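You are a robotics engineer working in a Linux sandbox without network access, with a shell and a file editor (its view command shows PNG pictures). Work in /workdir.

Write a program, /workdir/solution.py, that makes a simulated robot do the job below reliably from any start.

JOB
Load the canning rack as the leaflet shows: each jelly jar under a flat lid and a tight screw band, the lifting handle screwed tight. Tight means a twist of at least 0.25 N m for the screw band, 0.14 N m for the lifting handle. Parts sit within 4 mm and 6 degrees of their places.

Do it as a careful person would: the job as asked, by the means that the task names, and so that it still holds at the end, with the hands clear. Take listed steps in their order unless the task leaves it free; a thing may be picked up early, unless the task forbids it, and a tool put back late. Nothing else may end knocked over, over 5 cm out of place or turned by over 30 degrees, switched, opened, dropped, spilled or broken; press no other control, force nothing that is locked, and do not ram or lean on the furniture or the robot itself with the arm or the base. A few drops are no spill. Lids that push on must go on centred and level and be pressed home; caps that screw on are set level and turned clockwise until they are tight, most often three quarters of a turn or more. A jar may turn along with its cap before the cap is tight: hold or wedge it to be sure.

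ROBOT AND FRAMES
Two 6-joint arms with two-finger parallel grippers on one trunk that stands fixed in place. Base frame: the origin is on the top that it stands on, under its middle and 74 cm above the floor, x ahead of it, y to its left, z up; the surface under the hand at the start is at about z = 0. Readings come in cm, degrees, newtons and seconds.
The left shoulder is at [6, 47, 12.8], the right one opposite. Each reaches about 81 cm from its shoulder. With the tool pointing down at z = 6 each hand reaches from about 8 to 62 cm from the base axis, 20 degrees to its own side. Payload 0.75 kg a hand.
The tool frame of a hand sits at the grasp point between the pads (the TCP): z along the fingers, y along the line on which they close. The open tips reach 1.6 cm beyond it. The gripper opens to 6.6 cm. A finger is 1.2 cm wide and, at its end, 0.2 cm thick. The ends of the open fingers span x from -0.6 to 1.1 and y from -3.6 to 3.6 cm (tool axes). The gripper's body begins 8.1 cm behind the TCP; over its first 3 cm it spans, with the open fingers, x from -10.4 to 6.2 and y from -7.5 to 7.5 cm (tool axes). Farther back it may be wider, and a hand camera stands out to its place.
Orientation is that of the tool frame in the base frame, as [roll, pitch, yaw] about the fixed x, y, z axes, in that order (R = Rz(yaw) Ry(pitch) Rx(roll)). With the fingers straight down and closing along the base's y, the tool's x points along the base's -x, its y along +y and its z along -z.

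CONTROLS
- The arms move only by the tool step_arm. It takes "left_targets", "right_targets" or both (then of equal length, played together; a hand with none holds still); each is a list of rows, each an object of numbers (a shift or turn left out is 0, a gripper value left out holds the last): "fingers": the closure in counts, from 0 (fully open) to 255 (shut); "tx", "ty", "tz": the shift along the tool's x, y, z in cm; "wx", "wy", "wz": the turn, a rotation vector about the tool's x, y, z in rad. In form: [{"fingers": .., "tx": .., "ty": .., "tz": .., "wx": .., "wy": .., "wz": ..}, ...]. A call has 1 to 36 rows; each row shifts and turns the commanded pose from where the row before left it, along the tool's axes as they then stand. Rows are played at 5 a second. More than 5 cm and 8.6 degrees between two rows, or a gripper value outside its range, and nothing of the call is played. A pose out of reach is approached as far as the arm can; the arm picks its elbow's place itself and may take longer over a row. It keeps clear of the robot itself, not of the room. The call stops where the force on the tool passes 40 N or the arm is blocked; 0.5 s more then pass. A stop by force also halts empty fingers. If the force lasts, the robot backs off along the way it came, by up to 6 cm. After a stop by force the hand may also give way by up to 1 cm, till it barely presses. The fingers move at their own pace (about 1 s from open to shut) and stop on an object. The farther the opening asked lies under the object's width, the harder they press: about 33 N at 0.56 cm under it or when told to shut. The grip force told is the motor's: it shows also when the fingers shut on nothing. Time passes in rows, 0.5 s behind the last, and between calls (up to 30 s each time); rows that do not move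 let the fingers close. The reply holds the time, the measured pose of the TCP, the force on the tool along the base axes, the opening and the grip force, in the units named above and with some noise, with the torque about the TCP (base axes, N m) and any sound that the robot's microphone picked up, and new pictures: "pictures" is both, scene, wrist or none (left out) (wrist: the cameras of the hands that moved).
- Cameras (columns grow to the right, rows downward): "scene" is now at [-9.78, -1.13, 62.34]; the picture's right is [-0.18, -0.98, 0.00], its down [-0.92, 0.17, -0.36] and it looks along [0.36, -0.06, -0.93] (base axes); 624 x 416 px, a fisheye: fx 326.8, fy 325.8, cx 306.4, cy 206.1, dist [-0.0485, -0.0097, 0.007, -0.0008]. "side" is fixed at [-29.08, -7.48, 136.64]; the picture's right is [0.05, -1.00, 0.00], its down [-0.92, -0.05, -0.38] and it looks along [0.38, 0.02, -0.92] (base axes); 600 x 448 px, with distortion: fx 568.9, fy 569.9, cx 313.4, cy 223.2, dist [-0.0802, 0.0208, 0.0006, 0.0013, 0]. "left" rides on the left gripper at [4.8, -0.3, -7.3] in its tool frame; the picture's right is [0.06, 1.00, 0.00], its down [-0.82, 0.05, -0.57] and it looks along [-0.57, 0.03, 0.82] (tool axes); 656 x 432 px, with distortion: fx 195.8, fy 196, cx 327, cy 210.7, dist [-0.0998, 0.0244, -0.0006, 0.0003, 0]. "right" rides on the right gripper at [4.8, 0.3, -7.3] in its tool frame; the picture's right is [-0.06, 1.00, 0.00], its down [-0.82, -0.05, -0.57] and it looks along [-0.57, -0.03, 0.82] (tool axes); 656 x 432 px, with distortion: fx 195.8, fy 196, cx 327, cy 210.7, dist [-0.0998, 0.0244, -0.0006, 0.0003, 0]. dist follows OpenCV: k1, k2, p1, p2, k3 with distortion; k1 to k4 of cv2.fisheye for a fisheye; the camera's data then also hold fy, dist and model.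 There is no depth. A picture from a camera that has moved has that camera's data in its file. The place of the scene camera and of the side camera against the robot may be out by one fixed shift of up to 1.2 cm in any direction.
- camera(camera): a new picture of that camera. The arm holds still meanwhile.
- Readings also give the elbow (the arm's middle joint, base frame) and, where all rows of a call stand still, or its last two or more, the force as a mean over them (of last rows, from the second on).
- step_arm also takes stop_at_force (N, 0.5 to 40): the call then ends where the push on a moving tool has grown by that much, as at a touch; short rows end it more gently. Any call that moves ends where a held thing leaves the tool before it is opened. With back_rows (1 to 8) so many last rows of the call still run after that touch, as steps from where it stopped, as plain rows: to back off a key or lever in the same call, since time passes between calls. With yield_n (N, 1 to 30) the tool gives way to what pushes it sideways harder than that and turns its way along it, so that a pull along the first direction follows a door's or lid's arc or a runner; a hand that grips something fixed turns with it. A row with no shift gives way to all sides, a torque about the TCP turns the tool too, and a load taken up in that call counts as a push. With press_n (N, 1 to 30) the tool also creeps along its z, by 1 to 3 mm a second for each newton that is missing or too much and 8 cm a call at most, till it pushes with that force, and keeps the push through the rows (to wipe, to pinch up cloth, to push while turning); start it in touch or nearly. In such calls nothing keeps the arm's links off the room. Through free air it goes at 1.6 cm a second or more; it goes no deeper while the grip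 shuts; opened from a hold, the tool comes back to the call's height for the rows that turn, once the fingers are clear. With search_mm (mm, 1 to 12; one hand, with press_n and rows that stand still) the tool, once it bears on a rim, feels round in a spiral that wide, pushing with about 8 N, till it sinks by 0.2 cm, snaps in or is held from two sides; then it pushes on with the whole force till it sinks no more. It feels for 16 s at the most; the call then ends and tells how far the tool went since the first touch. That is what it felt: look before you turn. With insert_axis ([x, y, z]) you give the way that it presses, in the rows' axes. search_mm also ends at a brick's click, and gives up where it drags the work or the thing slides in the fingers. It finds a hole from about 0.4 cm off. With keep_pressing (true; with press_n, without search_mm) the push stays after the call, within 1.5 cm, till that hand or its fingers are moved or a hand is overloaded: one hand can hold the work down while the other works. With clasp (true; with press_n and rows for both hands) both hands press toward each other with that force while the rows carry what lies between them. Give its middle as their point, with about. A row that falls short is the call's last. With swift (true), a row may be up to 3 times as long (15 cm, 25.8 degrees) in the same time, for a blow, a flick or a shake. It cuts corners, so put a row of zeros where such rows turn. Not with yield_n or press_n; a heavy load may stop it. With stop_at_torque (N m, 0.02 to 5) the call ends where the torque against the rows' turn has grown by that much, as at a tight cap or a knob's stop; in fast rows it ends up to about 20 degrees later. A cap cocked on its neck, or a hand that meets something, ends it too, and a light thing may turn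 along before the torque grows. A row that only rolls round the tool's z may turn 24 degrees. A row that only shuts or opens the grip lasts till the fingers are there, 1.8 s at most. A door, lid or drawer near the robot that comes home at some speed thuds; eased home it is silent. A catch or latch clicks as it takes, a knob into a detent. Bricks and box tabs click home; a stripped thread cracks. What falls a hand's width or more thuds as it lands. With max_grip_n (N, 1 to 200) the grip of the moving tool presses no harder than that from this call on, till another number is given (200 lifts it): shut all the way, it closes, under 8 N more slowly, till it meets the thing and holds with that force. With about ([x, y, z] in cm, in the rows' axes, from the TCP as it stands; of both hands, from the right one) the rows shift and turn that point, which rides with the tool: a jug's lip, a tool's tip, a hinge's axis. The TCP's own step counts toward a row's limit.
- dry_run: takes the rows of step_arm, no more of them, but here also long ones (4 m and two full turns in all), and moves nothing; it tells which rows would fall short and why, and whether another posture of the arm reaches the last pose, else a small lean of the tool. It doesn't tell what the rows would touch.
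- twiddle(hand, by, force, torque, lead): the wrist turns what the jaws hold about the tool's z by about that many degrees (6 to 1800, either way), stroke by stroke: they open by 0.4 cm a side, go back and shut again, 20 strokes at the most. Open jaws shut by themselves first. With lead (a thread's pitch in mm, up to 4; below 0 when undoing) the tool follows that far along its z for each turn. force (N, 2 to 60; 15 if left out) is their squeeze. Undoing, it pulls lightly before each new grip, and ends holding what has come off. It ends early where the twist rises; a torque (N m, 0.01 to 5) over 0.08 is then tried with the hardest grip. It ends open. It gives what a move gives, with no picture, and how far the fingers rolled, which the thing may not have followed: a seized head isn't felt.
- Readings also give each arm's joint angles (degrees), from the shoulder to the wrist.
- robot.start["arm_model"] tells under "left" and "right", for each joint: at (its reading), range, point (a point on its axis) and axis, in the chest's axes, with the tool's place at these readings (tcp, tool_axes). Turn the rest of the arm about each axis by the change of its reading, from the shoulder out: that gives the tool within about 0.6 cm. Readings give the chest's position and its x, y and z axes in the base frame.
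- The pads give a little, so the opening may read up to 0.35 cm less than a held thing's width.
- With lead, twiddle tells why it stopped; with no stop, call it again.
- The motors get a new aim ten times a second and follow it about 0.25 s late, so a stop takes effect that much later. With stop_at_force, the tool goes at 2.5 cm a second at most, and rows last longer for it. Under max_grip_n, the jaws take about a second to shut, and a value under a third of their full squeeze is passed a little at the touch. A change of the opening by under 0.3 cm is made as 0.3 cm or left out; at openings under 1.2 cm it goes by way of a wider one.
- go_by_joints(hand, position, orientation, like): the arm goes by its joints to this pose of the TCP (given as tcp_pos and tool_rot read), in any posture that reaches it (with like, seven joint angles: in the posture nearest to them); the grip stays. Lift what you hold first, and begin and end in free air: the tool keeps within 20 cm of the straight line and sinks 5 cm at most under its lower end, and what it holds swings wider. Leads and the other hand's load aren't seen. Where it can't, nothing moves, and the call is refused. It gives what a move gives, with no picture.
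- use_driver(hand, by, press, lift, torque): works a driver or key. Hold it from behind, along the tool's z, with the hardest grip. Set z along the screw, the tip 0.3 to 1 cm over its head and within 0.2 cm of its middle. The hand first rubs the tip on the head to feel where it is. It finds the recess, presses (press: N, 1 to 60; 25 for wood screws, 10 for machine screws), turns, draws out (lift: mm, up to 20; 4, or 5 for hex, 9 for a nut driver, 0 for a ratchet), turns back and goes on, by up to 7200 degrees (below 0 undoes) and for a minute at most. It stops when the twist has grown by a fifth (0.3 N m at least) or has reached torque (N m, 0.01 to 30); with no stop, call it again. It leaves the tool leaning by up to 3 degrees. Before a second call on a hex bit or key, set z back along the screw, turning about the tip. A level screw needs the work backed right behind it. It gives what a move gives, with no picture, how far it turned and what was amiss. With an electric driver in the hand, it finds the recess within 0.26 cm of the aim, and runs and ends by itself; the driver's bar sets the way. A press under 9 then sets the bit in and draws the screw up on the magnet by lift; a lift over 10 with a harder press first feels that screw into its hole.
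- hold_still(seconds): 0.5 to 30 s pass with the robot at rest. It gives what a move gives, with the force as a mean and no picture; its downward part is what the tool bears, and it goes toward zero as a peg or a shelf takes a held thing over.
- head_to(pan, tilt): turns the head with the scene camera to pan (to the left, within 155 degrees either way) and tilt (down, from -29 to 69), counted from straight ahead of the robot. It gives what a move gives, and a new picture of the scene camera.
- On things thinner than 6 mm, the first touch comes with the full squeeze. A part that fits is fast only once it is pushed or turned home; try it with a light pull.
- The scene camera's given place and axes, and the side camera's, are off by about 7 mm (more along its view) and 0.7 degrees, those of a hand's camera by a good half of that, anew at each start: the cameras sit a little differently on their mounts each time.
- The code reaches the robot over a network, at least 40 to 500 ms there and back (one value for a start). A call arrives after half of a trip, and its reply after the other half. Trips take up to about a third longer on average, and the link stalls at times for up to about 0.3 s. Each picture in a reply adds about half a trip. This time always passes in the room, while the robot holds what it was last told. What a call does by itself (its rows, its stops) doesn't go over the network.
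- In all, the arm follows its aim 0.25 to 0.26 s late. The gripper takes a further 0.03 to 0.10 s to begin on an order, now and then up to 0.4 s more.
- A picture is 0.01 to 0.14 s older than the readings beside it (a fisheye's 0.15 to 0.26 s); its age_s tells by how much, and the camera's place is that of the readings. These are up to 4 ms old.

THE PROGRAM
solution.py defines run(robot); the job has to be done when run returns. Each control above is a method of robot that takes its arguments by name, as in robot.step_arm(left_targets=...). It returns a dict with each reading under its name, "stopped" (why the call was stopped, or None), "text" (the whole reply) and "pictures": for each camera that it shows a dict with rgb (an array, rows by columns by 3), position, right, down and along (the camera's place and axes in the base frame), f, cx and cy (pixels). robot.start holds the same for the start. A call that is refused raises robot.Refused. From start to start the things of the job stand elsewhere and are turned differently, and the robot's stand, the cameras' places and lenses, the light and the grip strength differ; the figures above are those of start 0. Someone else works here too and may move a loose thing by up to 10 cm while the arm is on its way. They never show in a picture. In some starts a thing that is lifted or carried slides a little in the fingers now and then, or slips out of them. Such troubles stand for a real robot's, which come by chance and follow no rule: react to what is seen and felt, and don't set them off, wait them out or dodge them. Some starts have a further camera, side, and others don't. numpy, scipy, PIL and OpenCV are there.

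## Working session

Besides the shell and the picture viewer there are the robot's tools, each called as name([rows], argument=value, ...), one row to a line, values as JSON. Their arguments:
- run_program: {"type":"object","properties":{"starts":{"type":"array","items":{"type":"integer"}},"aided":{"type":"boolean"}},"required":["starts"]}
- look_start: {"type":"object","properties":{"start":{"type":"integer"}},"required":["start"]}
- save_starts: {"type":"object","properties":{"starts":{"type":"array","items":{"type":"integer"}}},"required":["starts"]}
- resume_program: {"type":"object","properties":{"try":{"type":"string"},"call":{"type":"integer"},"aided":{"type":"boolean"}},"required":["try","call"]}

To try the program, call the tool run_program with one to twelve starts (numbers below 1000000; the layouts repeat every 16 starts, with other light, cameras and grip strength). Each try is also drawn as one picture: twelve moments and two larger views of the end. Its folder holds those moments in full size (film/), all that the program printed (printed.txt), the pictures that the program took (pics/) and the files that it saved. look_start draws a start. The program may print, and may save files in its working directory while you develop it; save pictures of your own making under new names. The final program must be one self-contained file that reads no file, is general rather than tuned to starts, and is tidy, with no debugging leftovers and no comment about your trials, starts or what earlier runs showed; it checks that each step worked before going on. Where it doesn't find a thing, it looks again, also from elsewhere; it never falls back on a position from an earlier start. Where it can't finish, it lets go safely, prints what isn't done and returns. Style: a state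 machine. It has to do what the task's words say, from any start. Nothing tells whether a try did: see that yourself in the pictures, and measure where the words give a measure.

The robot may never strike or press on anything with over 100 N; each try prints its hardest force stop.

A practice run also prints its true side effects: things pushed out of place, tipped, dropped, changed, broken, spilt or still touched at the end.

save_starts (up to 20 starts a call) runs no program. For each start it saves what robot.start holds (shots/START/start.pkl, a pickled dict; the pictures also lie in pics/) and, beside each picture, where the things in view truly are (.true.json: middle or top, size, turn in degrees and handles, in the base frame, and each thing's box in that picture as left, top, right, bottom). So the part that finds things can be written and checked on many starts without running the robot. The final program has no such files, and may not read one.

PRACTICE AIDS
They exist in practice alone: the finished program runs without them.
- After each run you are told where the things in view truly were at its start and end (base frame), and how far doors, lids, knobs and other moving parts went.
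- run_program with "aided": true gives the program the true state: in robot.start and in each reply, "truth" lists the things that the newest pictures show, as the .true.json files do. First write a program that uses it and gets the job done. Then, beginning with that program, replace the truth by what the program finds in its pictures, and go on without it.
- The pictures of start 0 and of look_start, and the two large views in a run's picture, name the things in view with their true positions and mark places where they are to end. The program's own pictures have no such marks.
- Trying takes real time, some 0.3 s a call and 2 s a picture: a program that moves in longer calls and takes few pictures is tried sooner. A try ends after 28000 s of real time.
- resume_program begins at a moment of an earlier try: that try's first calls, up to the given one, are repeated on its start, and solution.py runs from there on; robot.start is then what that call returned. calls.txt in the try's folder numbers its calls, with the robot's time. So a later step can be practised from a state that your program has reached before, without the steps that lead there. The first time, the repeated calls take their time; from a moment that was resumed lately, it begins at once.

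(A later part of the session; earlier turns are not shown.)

View /workdir/pics/ov0.png

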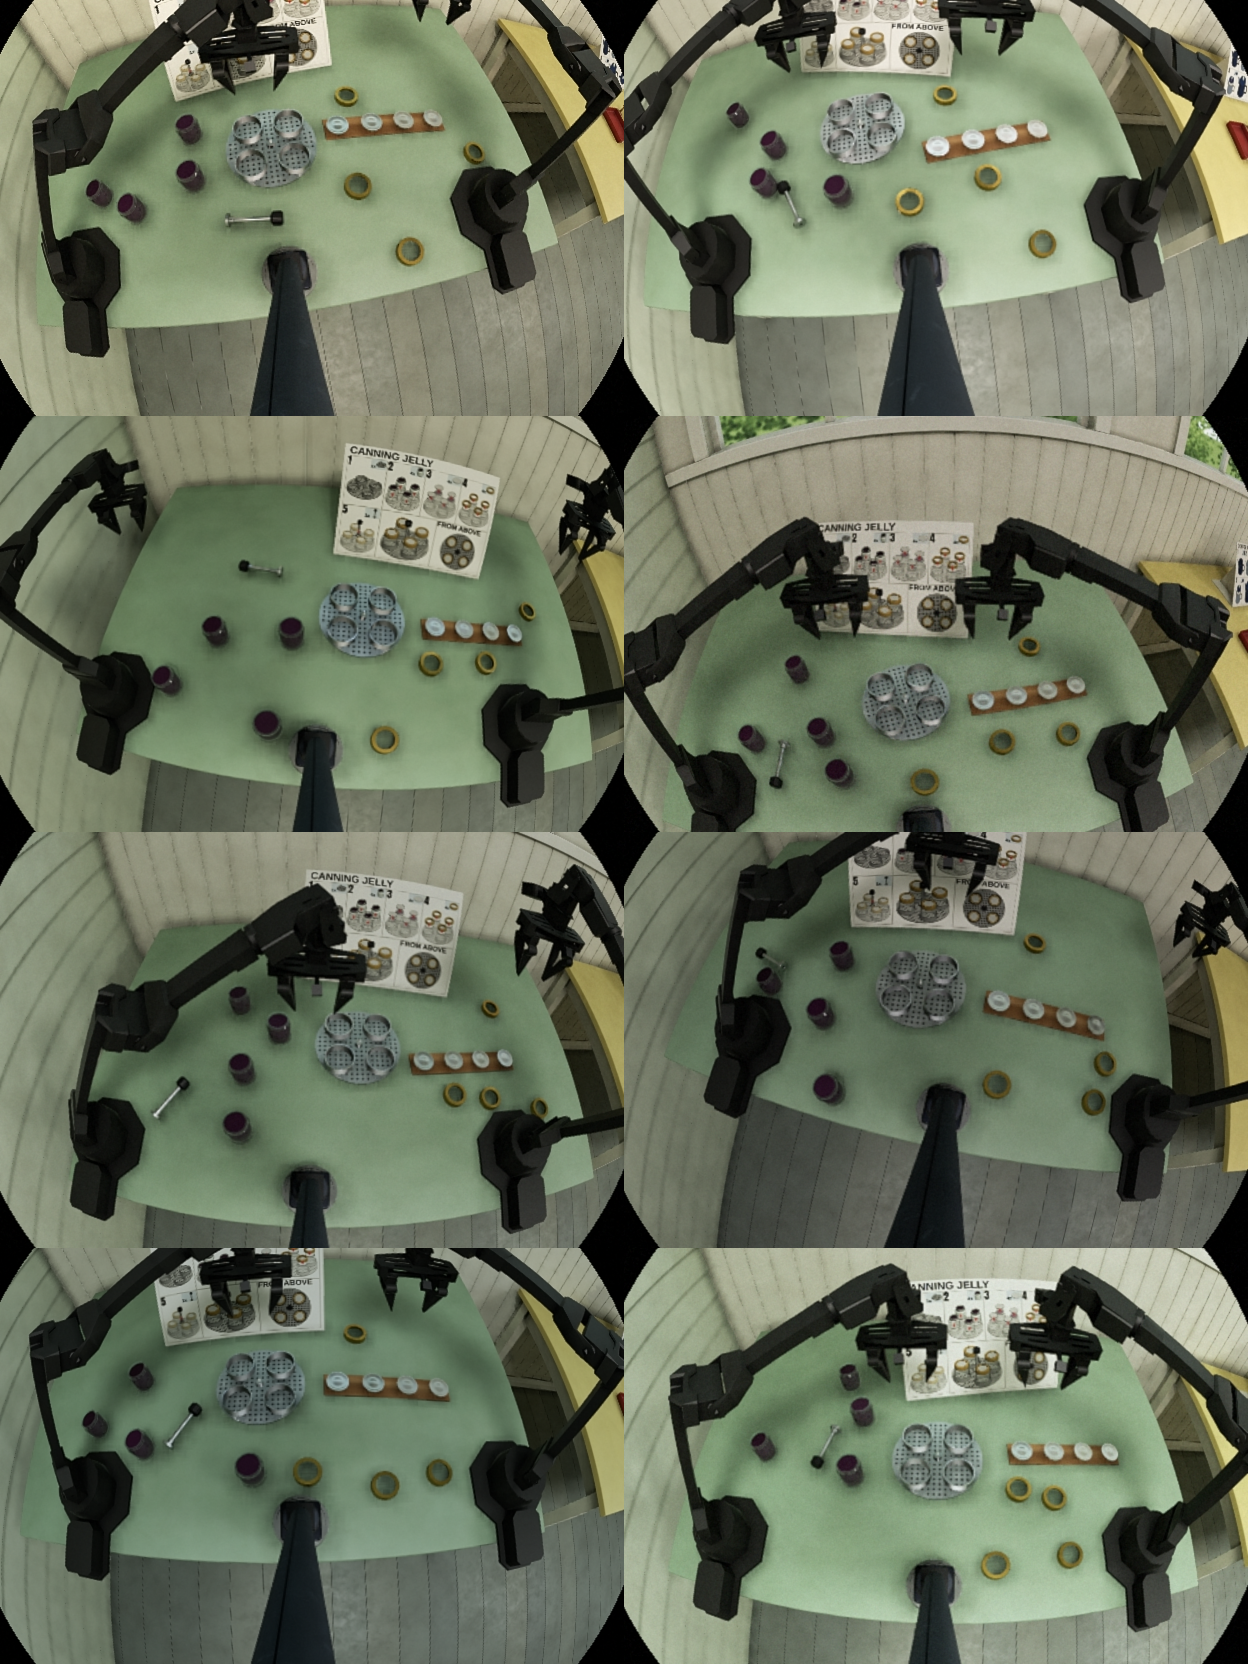

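View /workdir/pics/ov1.png

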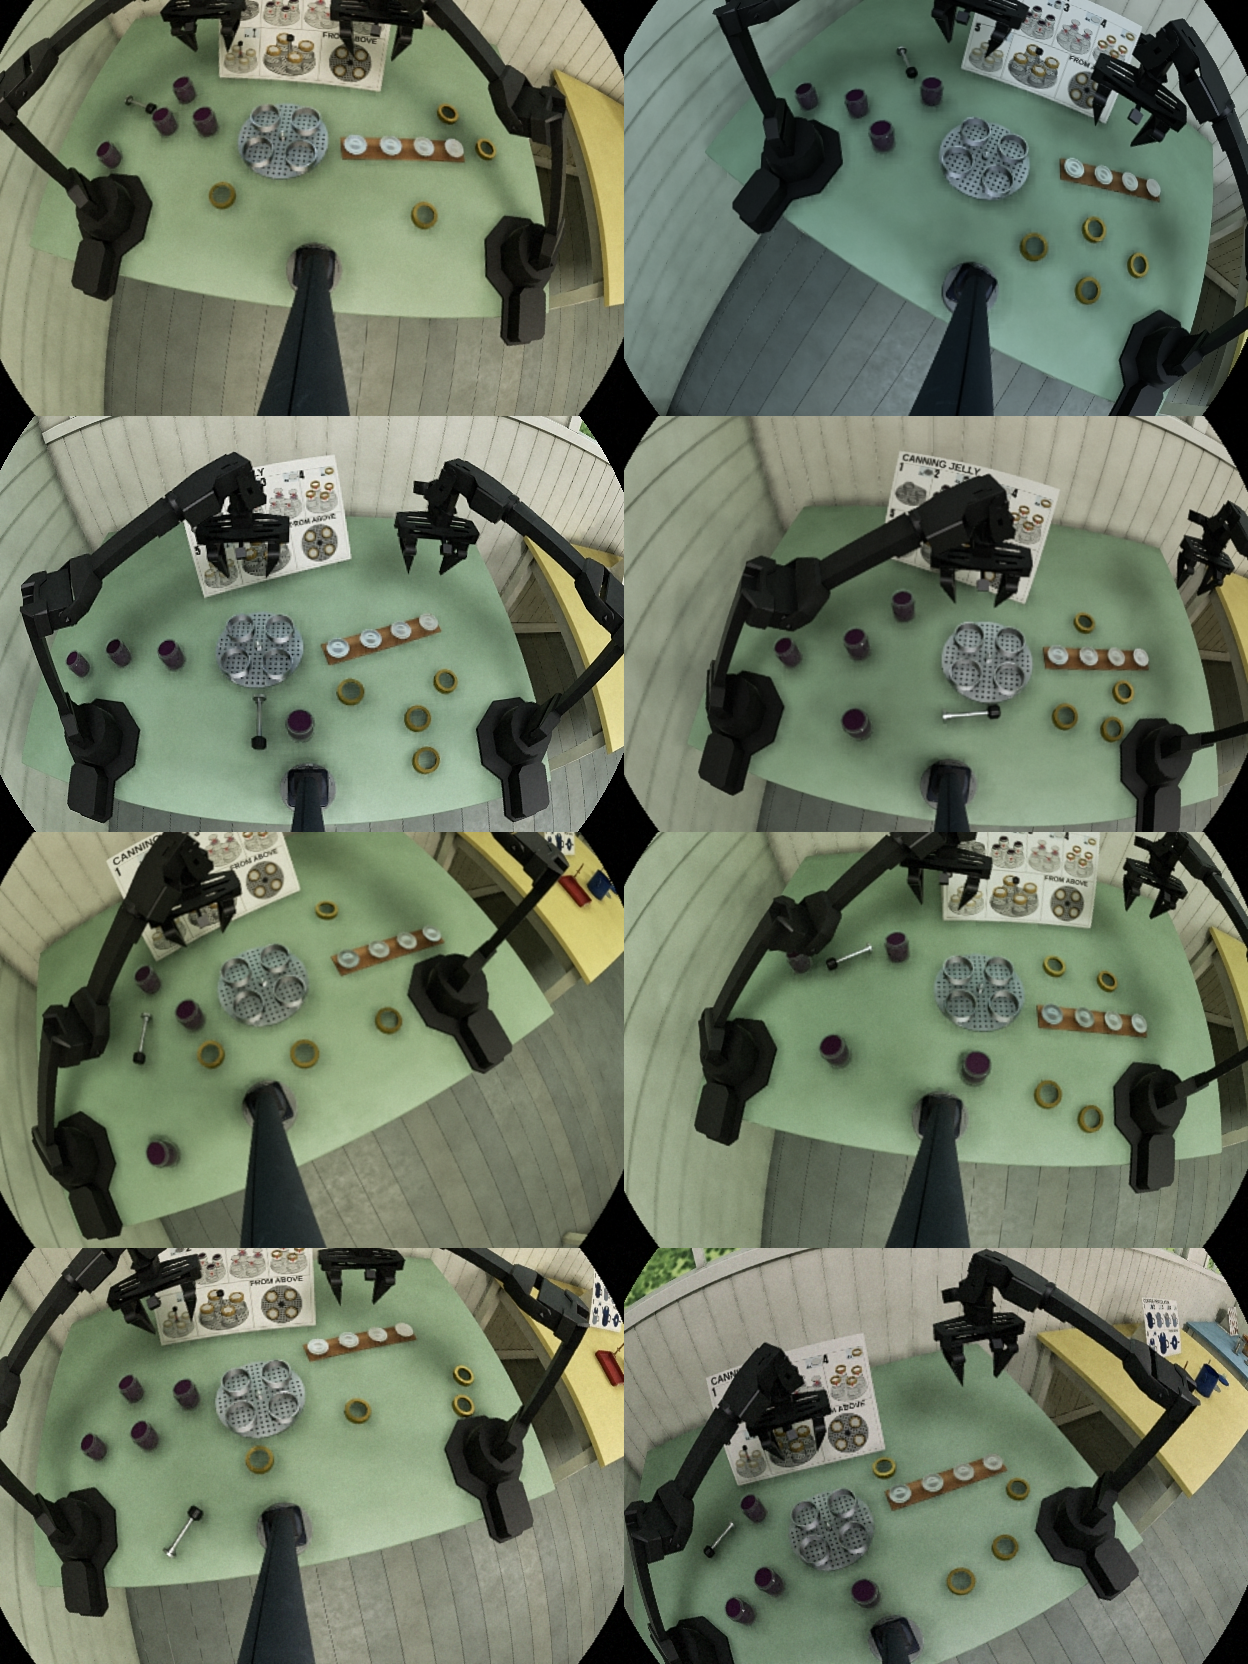

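```bash
mkdir -p /workdir/dev && cd /workdir && cat > dev/x0.py <<'E'
import numpy as np, pickle, os, time
from scipy.spatial.transform import Rotation as Rot
def R_of(rpy): return Rot.from_euler('xyz', rpy, degrees=True).as_matrix()
def down(yaw=0, pitch=0):
    return Rot.from_euler('z',yaw,degrees=True).as_matrix() @ Rot.from_euler('y',pitch,degrees=True).as_matrix() @ np.diag([-1.,1,-1])
class Arm:
    def __init__(s, robot, side):
        s.r=robot; s.side=side; s.upd(robot.start); s.cp=s.p.copy(); s.cR=s.R.copy()
    def upd(s,o):
        s.o=o; s.p=np.array(o[s.side+'_tcp_pos'],float); s.R=R_of(o[s.side+'_tool_rot'])
    def rows(s,p,R,step=3.0,ang=7.0):
        p=np.array(p,float)
        rv=Rot.from_matrix(s.cR.T@R).as_rotvec()
        n=max(1,int(np.ceil(max(np.linalg.norm(p-s.cp)/step,np.degrees(np.linalg.norm(rv))/ang))))
        out=[]; Rk=s.cR.copy(); d=(p-s.cp)/n; w=rv/n
        for i in range(n):
            t=Rk.T@d
            out.append(dict(tx=t[0],ty=t[1],tz=t[2],wx=w[0],wy=w[1],wz=w[2]))
            Rk=Rk@Rot.from_rotvec(w).as_matrix()
        s.cp=p; s.cR=R
        return [{k:float(v) for k,v in r.items()} for r in out]
    def go(s,p,R,pictures=None,**kw):
        rows=s.rows(p,R)
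        while rows:
            k=dict(kw)
            if pictures and len(rows)<=36: k['pictures']=pictures
            o=s.r.step_arm(**{s.side+'_targets':rows[:36]},**k); rows=rows[36:]
        s.upd(o)
        print(s.side,'cmd',np.round(s.cp,2),'err',np.round(s.p-s.cp,2),np.round(np.degrees(Rot.from_matrix(s.R@s.cR.T).as_rotvec()),2),'F',o[s.side+'_force'],o['stopped'],o['time'])
        return o
def run(robot):
    print(os.getcwd(), os.listdir('.'), [a for a in dir(robot) if a[0]!='_'])
    L=Arm(robot,'left'); Rr=Arm(robot,'right')
    print(robot.start.keys())
    o=L.go([30,5,22],down(0,-30),pictures='wrist')
    print(o['text']); print(o.keys())
    o=L.go([42,12,22],down(0,-40),pictures='wrist')
    o=L.go([44,-2,24],down(0,-40),pictures='wrist')
    o=L.go([29,0,14],down(0,0),pictures='wrist')
    o=L.go([29,0,8],down(0,0),pictures='wrist')
    o=L.go([30,0,10],down(0,35),pictures='wrist')
    o=L.go([20,8,14],down(0,0),pictures='wrist')
    o=L.go([14,5,7],down(0,0),pictures='wrist')
    o=L.go([23,17.6,18],down(0,0),pictures='wrist')
    o=L.go([23,17.6,10],down(0,0),pictures='wrist')
    o=L.go([35,40,22],down(0,0),pictures='wrist')
    o=Rr.go([31,-23.4,12],down(0,0),pictures='wrist')
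    o=Rr.go([31,-23.4,5],down(0,0),pictures='wrist')
    o=Rr.go([16,-16.5,12],down(0,0),pictures='wrist')
    o=Rr.go([16,-16.5,5],down(0,0),pictures='wrist')
    o=Rr.go([35,-40,22],down(0,0),pictures='wrist')
    o=robot.head_to(pan=0,tilt=35)
    print(o['text'])
    o=robot.head_to(pan=0,tilt=60)
    o=robot.camera(camera='side')
    print(o['text'])
    o=robot.dry_run(right_targets=[dict(tx=-50)])
    print(o)
E
cp dev/x0.py solution.py
```

```text
(no output)
```

run_program(starts=[0], aided=true)

```text
start 0: the program ran to its end; ended at 34 s after 20 calls; force stops 0; side effects: none; picture: runs/003_start0/film.png
truly, at the start (base frame, cm): canning rack middle [28.8, 0.0, 1.7], turned -90.0 degrees; homemade jelly jar middle [23.5, 41.8, 3.3], turned 177.0 degrees; flat lid middle [31.1, -15.4, 1.7], turned -91.0 degrees; homemade jelly jar middle [18.1, 31.9, 3.3], turned 58.0 degrees; flat lid middle [30.9, -23.4, 1.7], turned -91.0 degrees; homemade jelly jar middle [23.1, 17.6, 3.3], turned -145.0 degrees; flat lid middle [30.7, -31.4, 1.7], turned -91.0 degrees; homemade jelly jar middle [35.4, 18.2, 3.3], turned 0.0 degrees; flat lid middle [30.5, -39.4, 1.7], turned -91.0 degrees; screw band middle [40.0, -19.7, 0.7], turned 70.0 degrees; screw band middle [0.4, -23.9, 0.7], turned -41.0 degrees; screw band middle [16.0, -16.5, 0.7], turned -64.0 degrees; screw band middle [20.3, -47.8, 0.7], turned 54.0 degrees; lifting handle middle [12.0, 5.2, 1.5], turned -96.0 degrees; lid board middle [30.8, -27.4, 0.7], turned -91.0 degrees; leaflet middle [59.4, 3.3, 13.3], turned -84.0 degrees
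truly, at the end (base frame, cm): canning rack middle [28.8, 0.0, 1.7], turned -90.0 degrees; homemade jelly jar middle [23.5, 41.8, 3.3], turned 177.0 degrees; flat lid middle [31.1, -15.4, 1.7], turned -91.0 degrees; homemade jelly jar middle [18.1, 31.9, 3.3], turned 58.0 degrees; flat lid middle [30.9, -23.4, 1.7], turned -91.0 degrees; homemade jelly jar middle [23.1, 17.6, 3.3], turned -145.0 degrees; flat lid middle [30.7, -31.4, 1.7], turned -91.0 degrees; homemade jelly jar middle [35.4, 18.2, 3.3], turned 0.0 degrees; flat lid middle [30.5, -39.4, 1.7], turned -91.0 degrees; screw band middle [40.0, -19.7, 0.7], turned 70.0 degrees; screw band middle [0.4, -23.9, 0.7], turned -41.0 degrees; screw band middle [16.0, -16.5, 0.7], turned -64.0 degrees; screw band middle [20.3, -47.8, 0.7], turned 54.0 degrees; lifting handle middle [12.0, 5.2, 1.5], turned -96.0 degrees; lid board middle [30.8, -27.4, 0.7], turned -91.0 degrees

right_elbow: [5.51, -47.09, 43.38]
chest position: [-0.0, 0.01, 12.8]
chest axes: [[1.0, 0.0, 0.0], [0.0, 1.0, 0.0], [0.0, 0.0, 1.0]]
head pan, tilt: [-0.1, 35.0]
taken
{'stopped': None, 'text': 'right hand would fall short: row 1 (row 1: the arm is stretched; short by 26.4 cm and 0.0 degrees; no clear posture reaches the last pose from here)', 'right hand would fall short': 'row 1 (row 1: the arm is stretched; short by 26.4 cm and 0.0 degrees; no clear posture reaches the last pose from here)', 'truth': [{'name': 'canning rack', 'centre': [28.8, 0.0, 1.7], 'size': [20.2, 20.2, 3.4], 'yaw': -90.0, 'tilt': 0, 'foot_top_z': [0.0, 3.4]}, {'name': 'homemade jelly jar', 'centre': [23.5, 41.8, 3.3], 'size': [5.6, 5.6, 6.6], 'yaw': 177.0, 'tilt': 0, 'foot_top_z': [0.0, 6.6]}, {'name': 'flat lid', 'centre': [31.1, -15.4, 1.7], 'size': [5.0, 5.0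, 0.5], 'yaw': -91.0, 'tilt': 0, 'foot_top_z': [1.5, 1.9]}, {'name': 'homemade jelly jar', 'centre': [18.1, 31.9, 3.3], 'size': [5.6, 5.6, 6.6], 'yaw': 58.0, 'tilt': 0, 'foot_top_z': [0.0, 6.6]}, {'name': 'flat lid', 'centre': [30.9, -23.4, 1.7], 'size': [5.0, 5.0, 0.5], 'yaw': -91.0, 'tilt': 0, 'foot_top_z': [1.5, 1.9]}, {'name': 'homemade jelly jar', 'centre': [23.1, 17.6, 3.3], 'size': [5.6, 5.6, 6.6], 'yaw': -145.0, 'tilt': 0, 'foot_top_z': [0.0, 6.6]}, {'name': 'flat lid', 'centre': [30.7, -31.4, 1.7], 'size': [5.0, 5.0, 0.5], 'yaw': -91.0, 'tilt': 0, 'foot_top_z': [1.5, 1.9]}, {'name': 'homemade jelly jar', 'centre': [35.4, 18.2, 3.3], 'size': [5.6, 5.6, 6.6], 'yaw': 0.0, 'tilt': 0, 'foot_top_z': [0.0, 6.6]}, {'name': 'flat lid', 'centre': [30.5, -39.4, 1.7], 'size': [5.0, 5.0, 0.5], 'yaw': -91.0, 'tilt': 0, 'foot_top_z': [1.5, 1.9]}, {'name': 'screw band', 'centre': [40.0, -19.7, 0.7], 'size': [5.7, 5.7, 1.5], 'yaw': 70.0, 'tilt': 0, 'foot_top_z': [0.0, 1.5]}, {'name': 'screw band', 'centre': [0.4, -23.9, 0.7], 'size': [5.7, 5.7, 1.5], 'yaw': -41.0, 'tilt': 0, 'foot_top_z': [0.0, 1.5]}, {'name': 'screw band', 'centre': [16.0, -16.5, 0.7], 'size': [5.7, 5.7, 1.5], 'yaw': -64.0, 'tilt': 0, 'foot_top_z': [0.0, 1.5]}, {'name': 'screw band', 'centre': [20.3, -47.8, 0.7], 'size': [5.7, 5.7, 1.5], 'yaw': 54.0, 'tilt': 0, 'foot_top_z': [0.0, 1.5]}, {'name': 'lifting handle', 'centre': [12.0, 5.2, 1.5], 'size': [3.0, 3.0, 11.3], 'yaw': -96.0, 'tilt': 90, 'foot_top_z': [0.0, 3.0]}, {'name': 'lid board', 'centre': [30.8, -27.4, 0.7], 'size': [30.0, 5.6, 1.4], 'yaw': -91.0, 'tilt': 0, 'foot_top_z': [0.0, 1.5]}], 'pictures': {}}
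```

```bash
cd /workdir; ls -R runs/003_start0 | head -100; cat runs/003_start0/printed.txt | cut -c1-400 | head -90; cat runs/003_start0/calls.txt | cut -c1-200
```

```text
runs/003_start0:
calls.txt
film
film.png
pics
printed.txt
solution.py

runs/003_start0/film:
00_0s.png
01_5s.png
02_5s.png
03_10s.png
04_16s.png
05_22s.png
06_22s.png
07_30s.png
08_32s.png
09_33s.png
10_33s.png
11_34s.png

runs/003_start0/pics:
000_left.json
000_left.png
000_right.json
000_right.png
000_scene.json
000_scene.png
000_side.json
000_side.png
001_left.json
001_left.png
002_left.json
002_left.png
003_left.json
003_left.png
005_left.json
005_left.png
006_left.json
006_left.png
007_left.json
007_left.png
009_left.json
009_left.png
010_left.json
010_left.png
011_left.json
011_left.png
013_left.json
013_left.png
014_left.json
014_left.png
015_right.json
015_right.png
017_right.json
017_right.png
018_right.json
018_right.png
019_right.json
019_right.png
020_right.json
020_right.png
022_scene.json
022_scene.png
023_scene.json
023_scene.png
024_side.json
024_side.png
/workdir/runs/003_start0 ['.link', 'solution.py', 'printed.txt', 'pics'] ['Refused', 'start']
dict_keys(['stopped', 'text', 'time', 'left_tcp_pos', 'left_tool_rot', 'left_force', 'left_moment', 'left_opening', 'left_gripper_force', 'left_joint angles', 'left_elbow', 'right_tcp_pos', 'right_tool_rot', 'right_force', 'right_moment', 'right_opening', 'right_gripper_force', 'right_joint angles', 'right_elbow', 'chest position', 'chest axes', 'head pan, tilt', 'truth', 'pictures', 'arm_model'])
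left cmd [30.  5. 22.] err [ 0.05 -0.24 -0.78] [0.87 1.   0.09] F [6.8, -18.4, 5.7] None 1.6
time: 1.6
left_tcp_pos: [30.05, 4.76, 21.22]
left_tool_rot: [179.0, 29.0, 179.6]
left_force: [6.8, -18.4, 5.7]
left_moment: [0.23, 0.17, 0.1]
left_opening: 6.59
left_gripper_force: 0.1
left_joint angles: [71.3, 17.9, 0.0, 73.7, -28.0, 80.5, 73.9]
left_elbow: [10.79, 32.89, 39.5]
right_tcp_pos: [41.19, -36.77, 25.6]
right_tool_rot: [-179.7, -0.6, -179.9]
right_force: [-0.5, -0.8, -0.3]
right_moment: [-0.08, 0.15, 0.0]
right_opening: 6.59
right_gripper_force: 0.1
right_joint angles: [16.2, 2.0, 0.0, 82.2, -0.1, 96.5, 16.0]
right_elbow: [12.7, -44.97, 42.58]
left joints allow a turn about the tool's z of: [250.0, -100.0]
chest position: [-0.0, 0.01, 12.8]
chest axes: [[1.0, 0.0, 0.0], [0.0, 1.0, 0.0], [0.0, 0.0, 1.0]]
head pan, tilt: [-10.3, 68.8]
dict_keys(['stopped', 'text', 'time', 'left_tcp_pos', 'left_tool_rot', 'left_force', 'left_moment', 'left_opening', 'left_gripper_force', 'left_joint angles', 'left_elbow', 'right_tcp_pos', 'right_tool_rot', 'right_force', 'right_moment', 'right_opening', 'right_gripper_force', 'right_joint angles', 'right_elbow', "left joints allow a turn about the tool's z of", 'chest position', 'chest axes', 'h
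left cmd [42. 12. 22.] err [-0.28 -0.31 -0.81] [0.23 1.1  0.09] F [8.8, -14.9, 4.1] None 3.4
left cmd [44. -2. 24.] err [-0.16  0.79  0.33] [-0.31  0.1  -0.06] F [-5.6, 12.7, -3.1] None 5.2
left cmd [29.  0. 14.] err [ 0.16  0.58 -1.38] [ 1.5  0.2 -0. ] F [11.4, -23.1, 3.7] None 7.4
left cmd [29.  0.  8.] err [-0.07  0.56  0.04] [-0.  -0.2 -0. ] F [5.2, -10.4, 2.5] None 8.6
left cmd [30.  0. 10.] err [-0.15  0.54  0.31] [-0.66 -0.5  -0.14] F [-16.9, 22.5, -3.7] None 10.4
left cmd [20.  8. 14.] err [-0.06  0.32 -0.68] [ 0.3  0.5 -0. ] F [6.0, -13.5, 0.6] None 12.2
left cmd [14.  5.  7.] err [-0.01  0.38  0.96] [-1.1 -0.3 -0.1] F [0.6, -2.6, 5.5] None 13.7
left cmd [23.  17.6 18. ] err [-0.12  0.37 -0.62] [ 0.4  0.2 -0.1] F [3.8, -6.8, -1.7] None 15.9
left cmd [23.  17.6 10. ] err [0.01 0.42 0.71] [-1.1  -0.6  -0.21] F [1.4, -1.9, 5.3] None 17.2
left cmd [35. 40. 22.] err [-0.37  0.76 -0.24] [-1.   0.1 -0.1] F [-9.5, 1.9, -7.0] None 19.9
right cmd [ 31.  -23.4  12. ] err [ 0.14 -0.09  0.76] [ 0.2 -0.6  0.2] F [0.8, 1.8, 6.2] None 22.3
right cmd [ 31.  -23.4   5. ] err [0.28 0.17 0.72] [ 0.1 -0.7  0.4] F [1.7, 1.1, 5.2] None 23.7
right cmd [ 16.  -16.5  12. ] err [ 0.1  -0.2  -1.01] [-1.8 -0.2  0.2] F [0.2, 0.3, -7.7] None 25.6
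right cmd [ 16.  -16.5   5. ] err [0.11 0.05 0.57] [ 0.1 -0.8  0.4] F [0.9, 1.6, 5.8] None 27.0
right cmd [ 35. -40.  22.] err [-0.34 -0.08  0.06] [ 0.  -0.4  0.4] F [-8.9, -2.4, -6.3] None 30.1
time: 31.7
left_tcp_pos: [34.8, 40.88, 21.97]
left_tool_rot: [-178.9, 0.0, -179.9]
left_force: [-2.9, -0.4, -2.3]
left_moment: [0.07, -0.16, 0.04]
left_opening: 6.59
left_gripper_force: 0.0
left_joint angles: [11.3, -12.4, 0.0, 105.1, 1.1, 87.1, 11.2]
left_elbow: [5.42, 47.1, 43.39]
right_tcp_pos: [34.76, -40.17, 22.14]
right_tool_rot: [180.0, 0.4, -179.7]
right_force: [-8.1, -1.1, -6.5]
right_moment: [0.0, -0.35, 0.0]
right_opening: 6.59
right_gripper_force: 0.0
right_joint angles: [13.4, -12.3, 0.0, 104.6, 0.0, 87.3, 13.0]
right_elbow: [5.51, -47.09, 43.38]
chest position: [-0.0, 0.01, 12.8]
chest axes: [[1.0, 0.0, 0.0], [0.0, 1.0, 0.0], [0.0, 0.0, 1.0]]
head pan, tilt: [-0.1, 35.0]
taken
{'stopped': None, 'text': 'right hand would fall short: row 1 (row 1: the arm is stretched; short by 26.4 cm and 0.0 degrees; no clear posture reaches the last pose from here)', 'right hand would fall short': 'row 1 (row 1: the arm is stretched; short by 26.4 cm and 0.0 degrees; no clear posture reaches the last pose from here)', 'truth': [{'name': 'canning rack', 'centre': [28.8, 0.0, 1.7], 'size
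1 1.6 s step_arm
2 3.4 s step_arm
3 5.2 s step_arm
4 7.4 s step_arm
5 8.6 s step_arm
6 10.4 s step_arm
7 12.2 s step_arm
8 13.7 s step_arm
9 15.9 s step_arm
10 17.2 s step_arm
11 19.9 s step_arm
12 22.3 s step_arm
13 23.7 s step_arm
14 25.6 s step_arm
15 27.0 s step_arm
16 30.1 s step_arm
17 31.7 s head_to
18 33.3 s head_to
19 33.5 s camera
20 33.7 s dry_run
```

View /workdir/runs/003_start0/film.png

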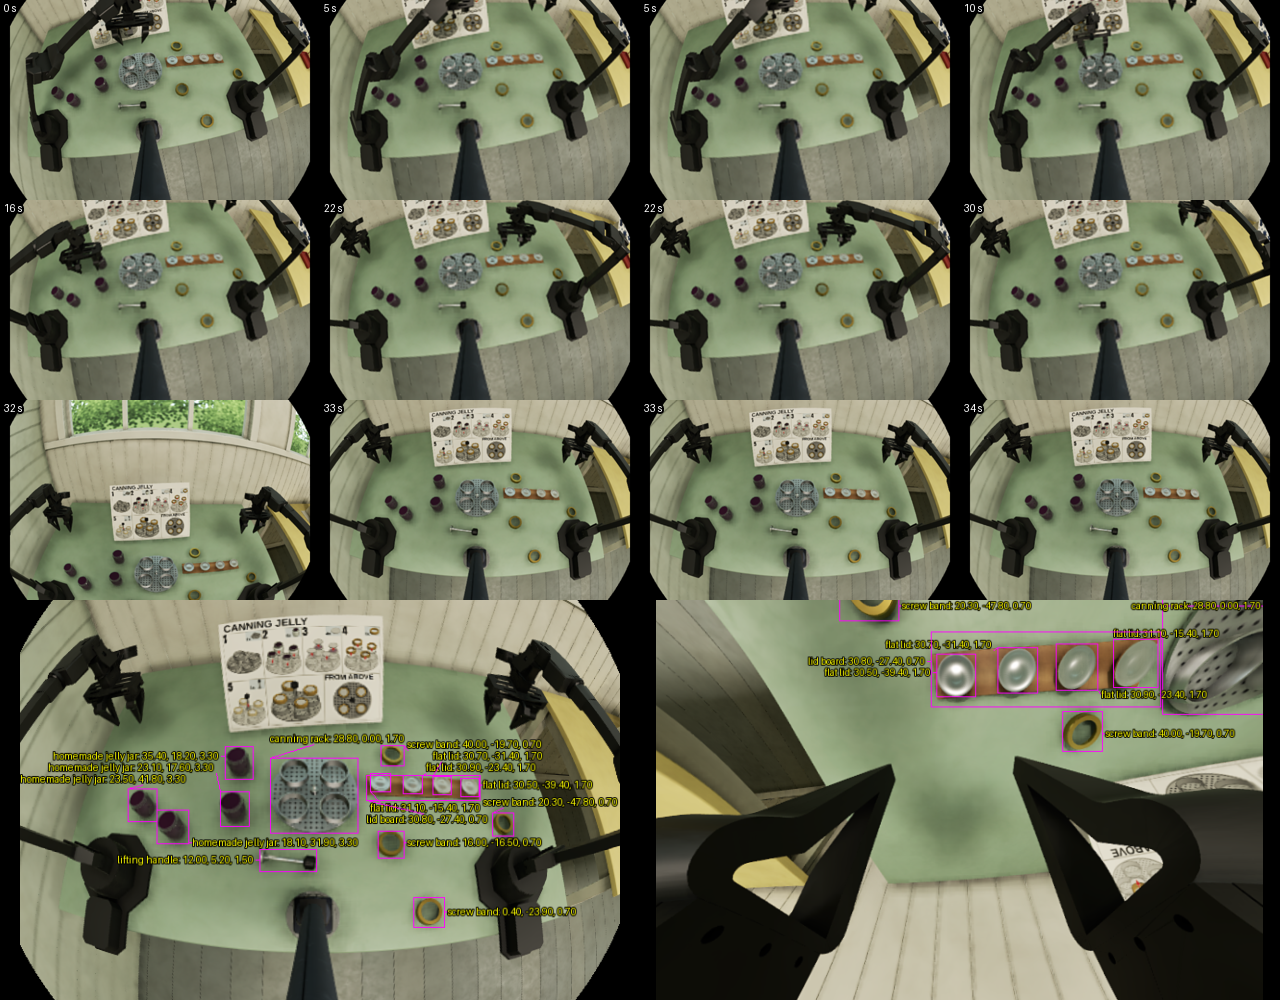

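```bash
cd /workdir; cat > mont.py <<'E'
import sys, cv2, numpy as np
# usage: mont.py out cols scale files...
out,cols,scale=sys.argv[1],int(sys.argv[2]),float(sys.argv[3])
ims=[]
for f in sys.argv[4:]:
    crop=None
    if '@' in f:
        f,c=f.split('@'); crop=[int(v) for v in c.split(',')]
    im=cv2.imread(f)
    if crop: im=im[crop[1]:crop[3],crop[0]:crop[2]]
    im=cv2.resize(im,None,fx=scale,fy=scale,interpolation=cv2.INTER_CUBIC if scale>1 else cv2.INTER_AREA)
    cv2.putText(im,f.split('/')[-1][:-4],(4,14),0,0.45,(0,255,255),1)
    ims.append(im)
h=max(i.shape[0] for i in ims); w=max(i.shape[1] for i in ims)
rows=(len(ims)+cols-1)//cols
M=np.zeros((rows*h,cols*w,3),np.uint8)
for k,i in enumerate(ims):
    M[k//cols*h:k//cols*h+i.shape[0],k%cols*w:k%cols*w+i.shape[1]]=i
cv2.imwrite(out,M)
E
P=runs/003_start0/pics
python3 -c "
import cv2
im=cv2.imread('$P/002_left.png')[::-1,::-1]
im2=cv2.imread('$P/003_left.png')[::-1,::-1]
import numpy as np
cv2.imwrite('pics/a.png',cv2.resize(np.vstack([im,im2]),None,fx=1.6,fy=1.6,interpolation=cv2.INTER_CUBIC))
"
python3 mont.py pics/b.png 2 1 $P/{005,006,007,009,010,011,013}_left.png $P/017_right.png $P/019_right.png; python3 mont.py pics/c.png 1 5 $P/023_scene.png@190,5,380,140
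```

```text
(no output)
```

View /workdir/pics/a.png

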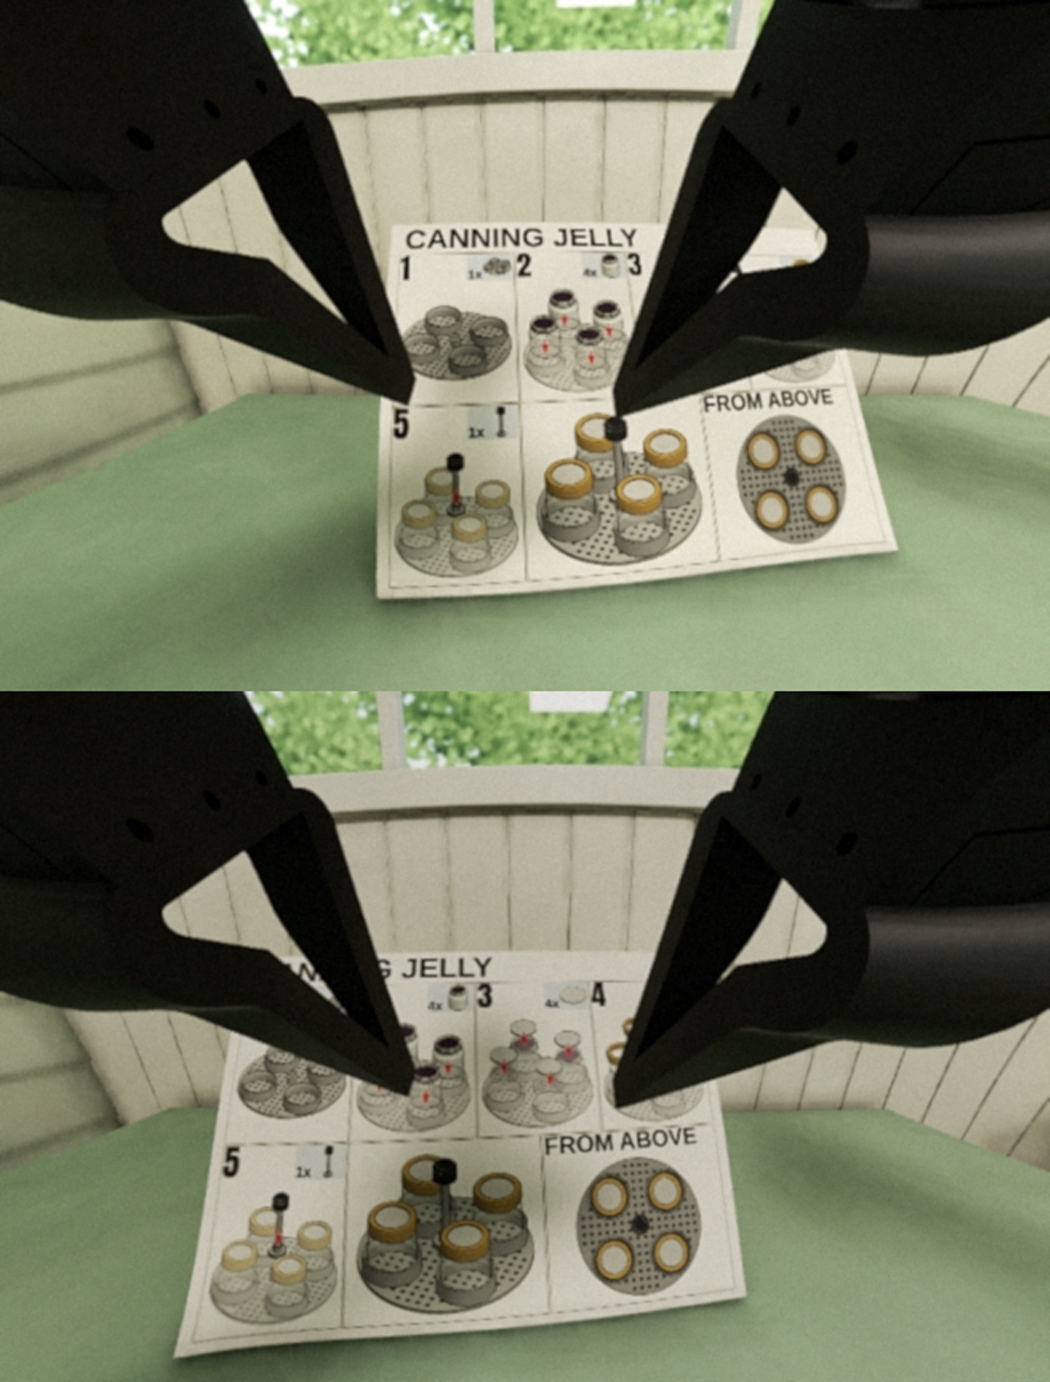

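View /workdir/pics/b.png

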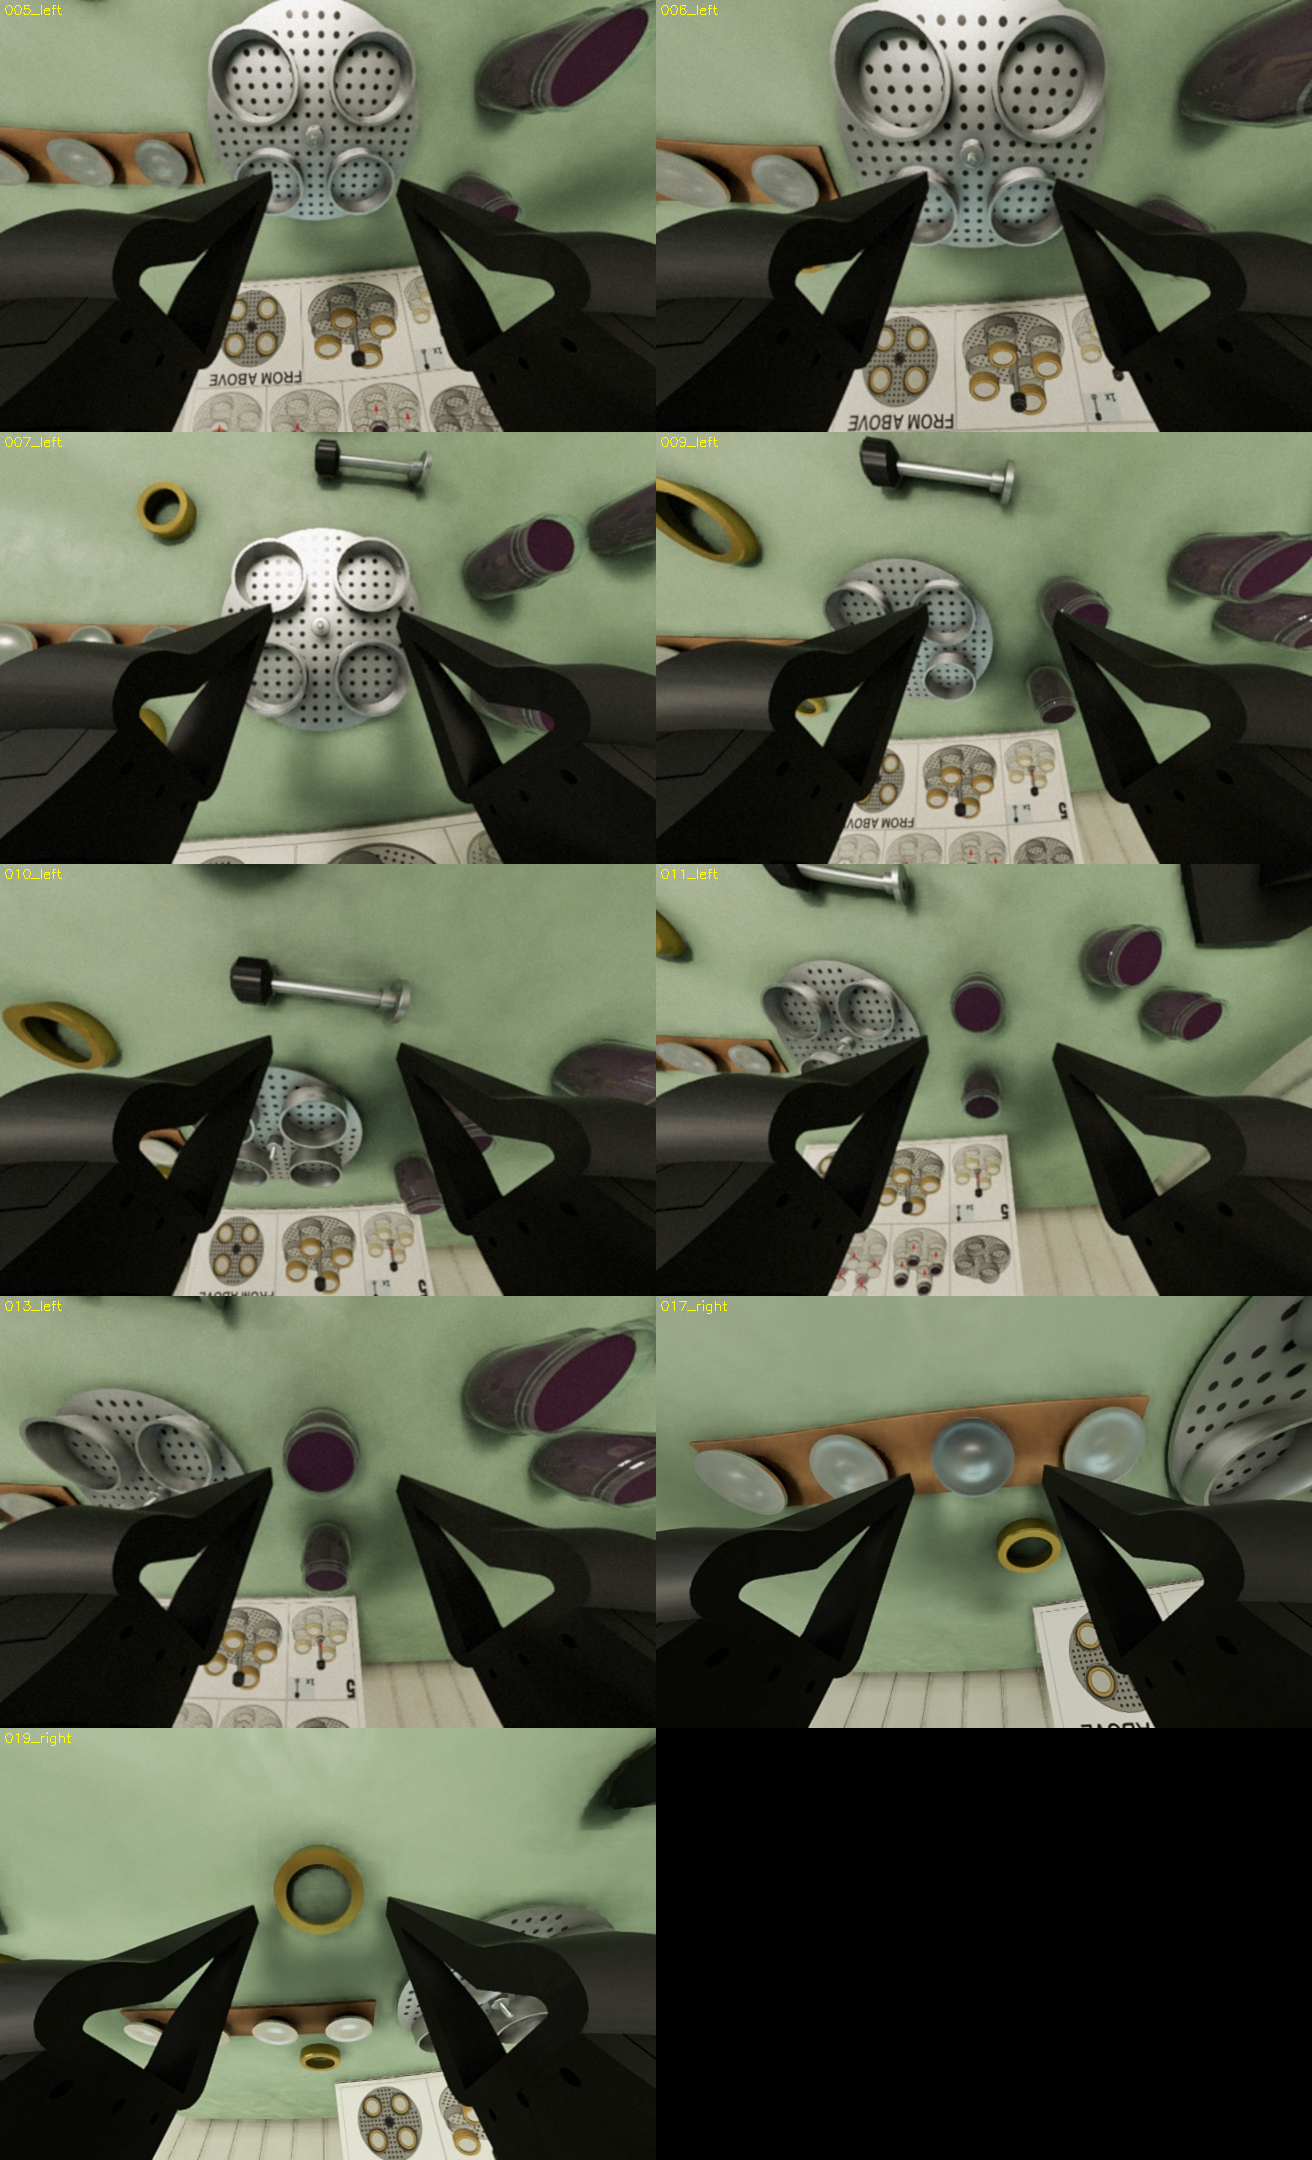

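```bash
cd /workdir; P=runs/003_start0/pics
python3 mont.py pics/b.png 2 3 $P/007_left.png@215,90,435,310 $P/010_left.png@210,60,430,200 $P/013_left.png@210,90,430,310 $P/017_right.png@210,90,430,310 $P/019_right.png@210,90,430,310 $P/010_left.png@200,190,420,350;  python3 mont.py pics/c.png 1 4 $P/006_left.png@160,0,470,260
```

```text
(no output)
```

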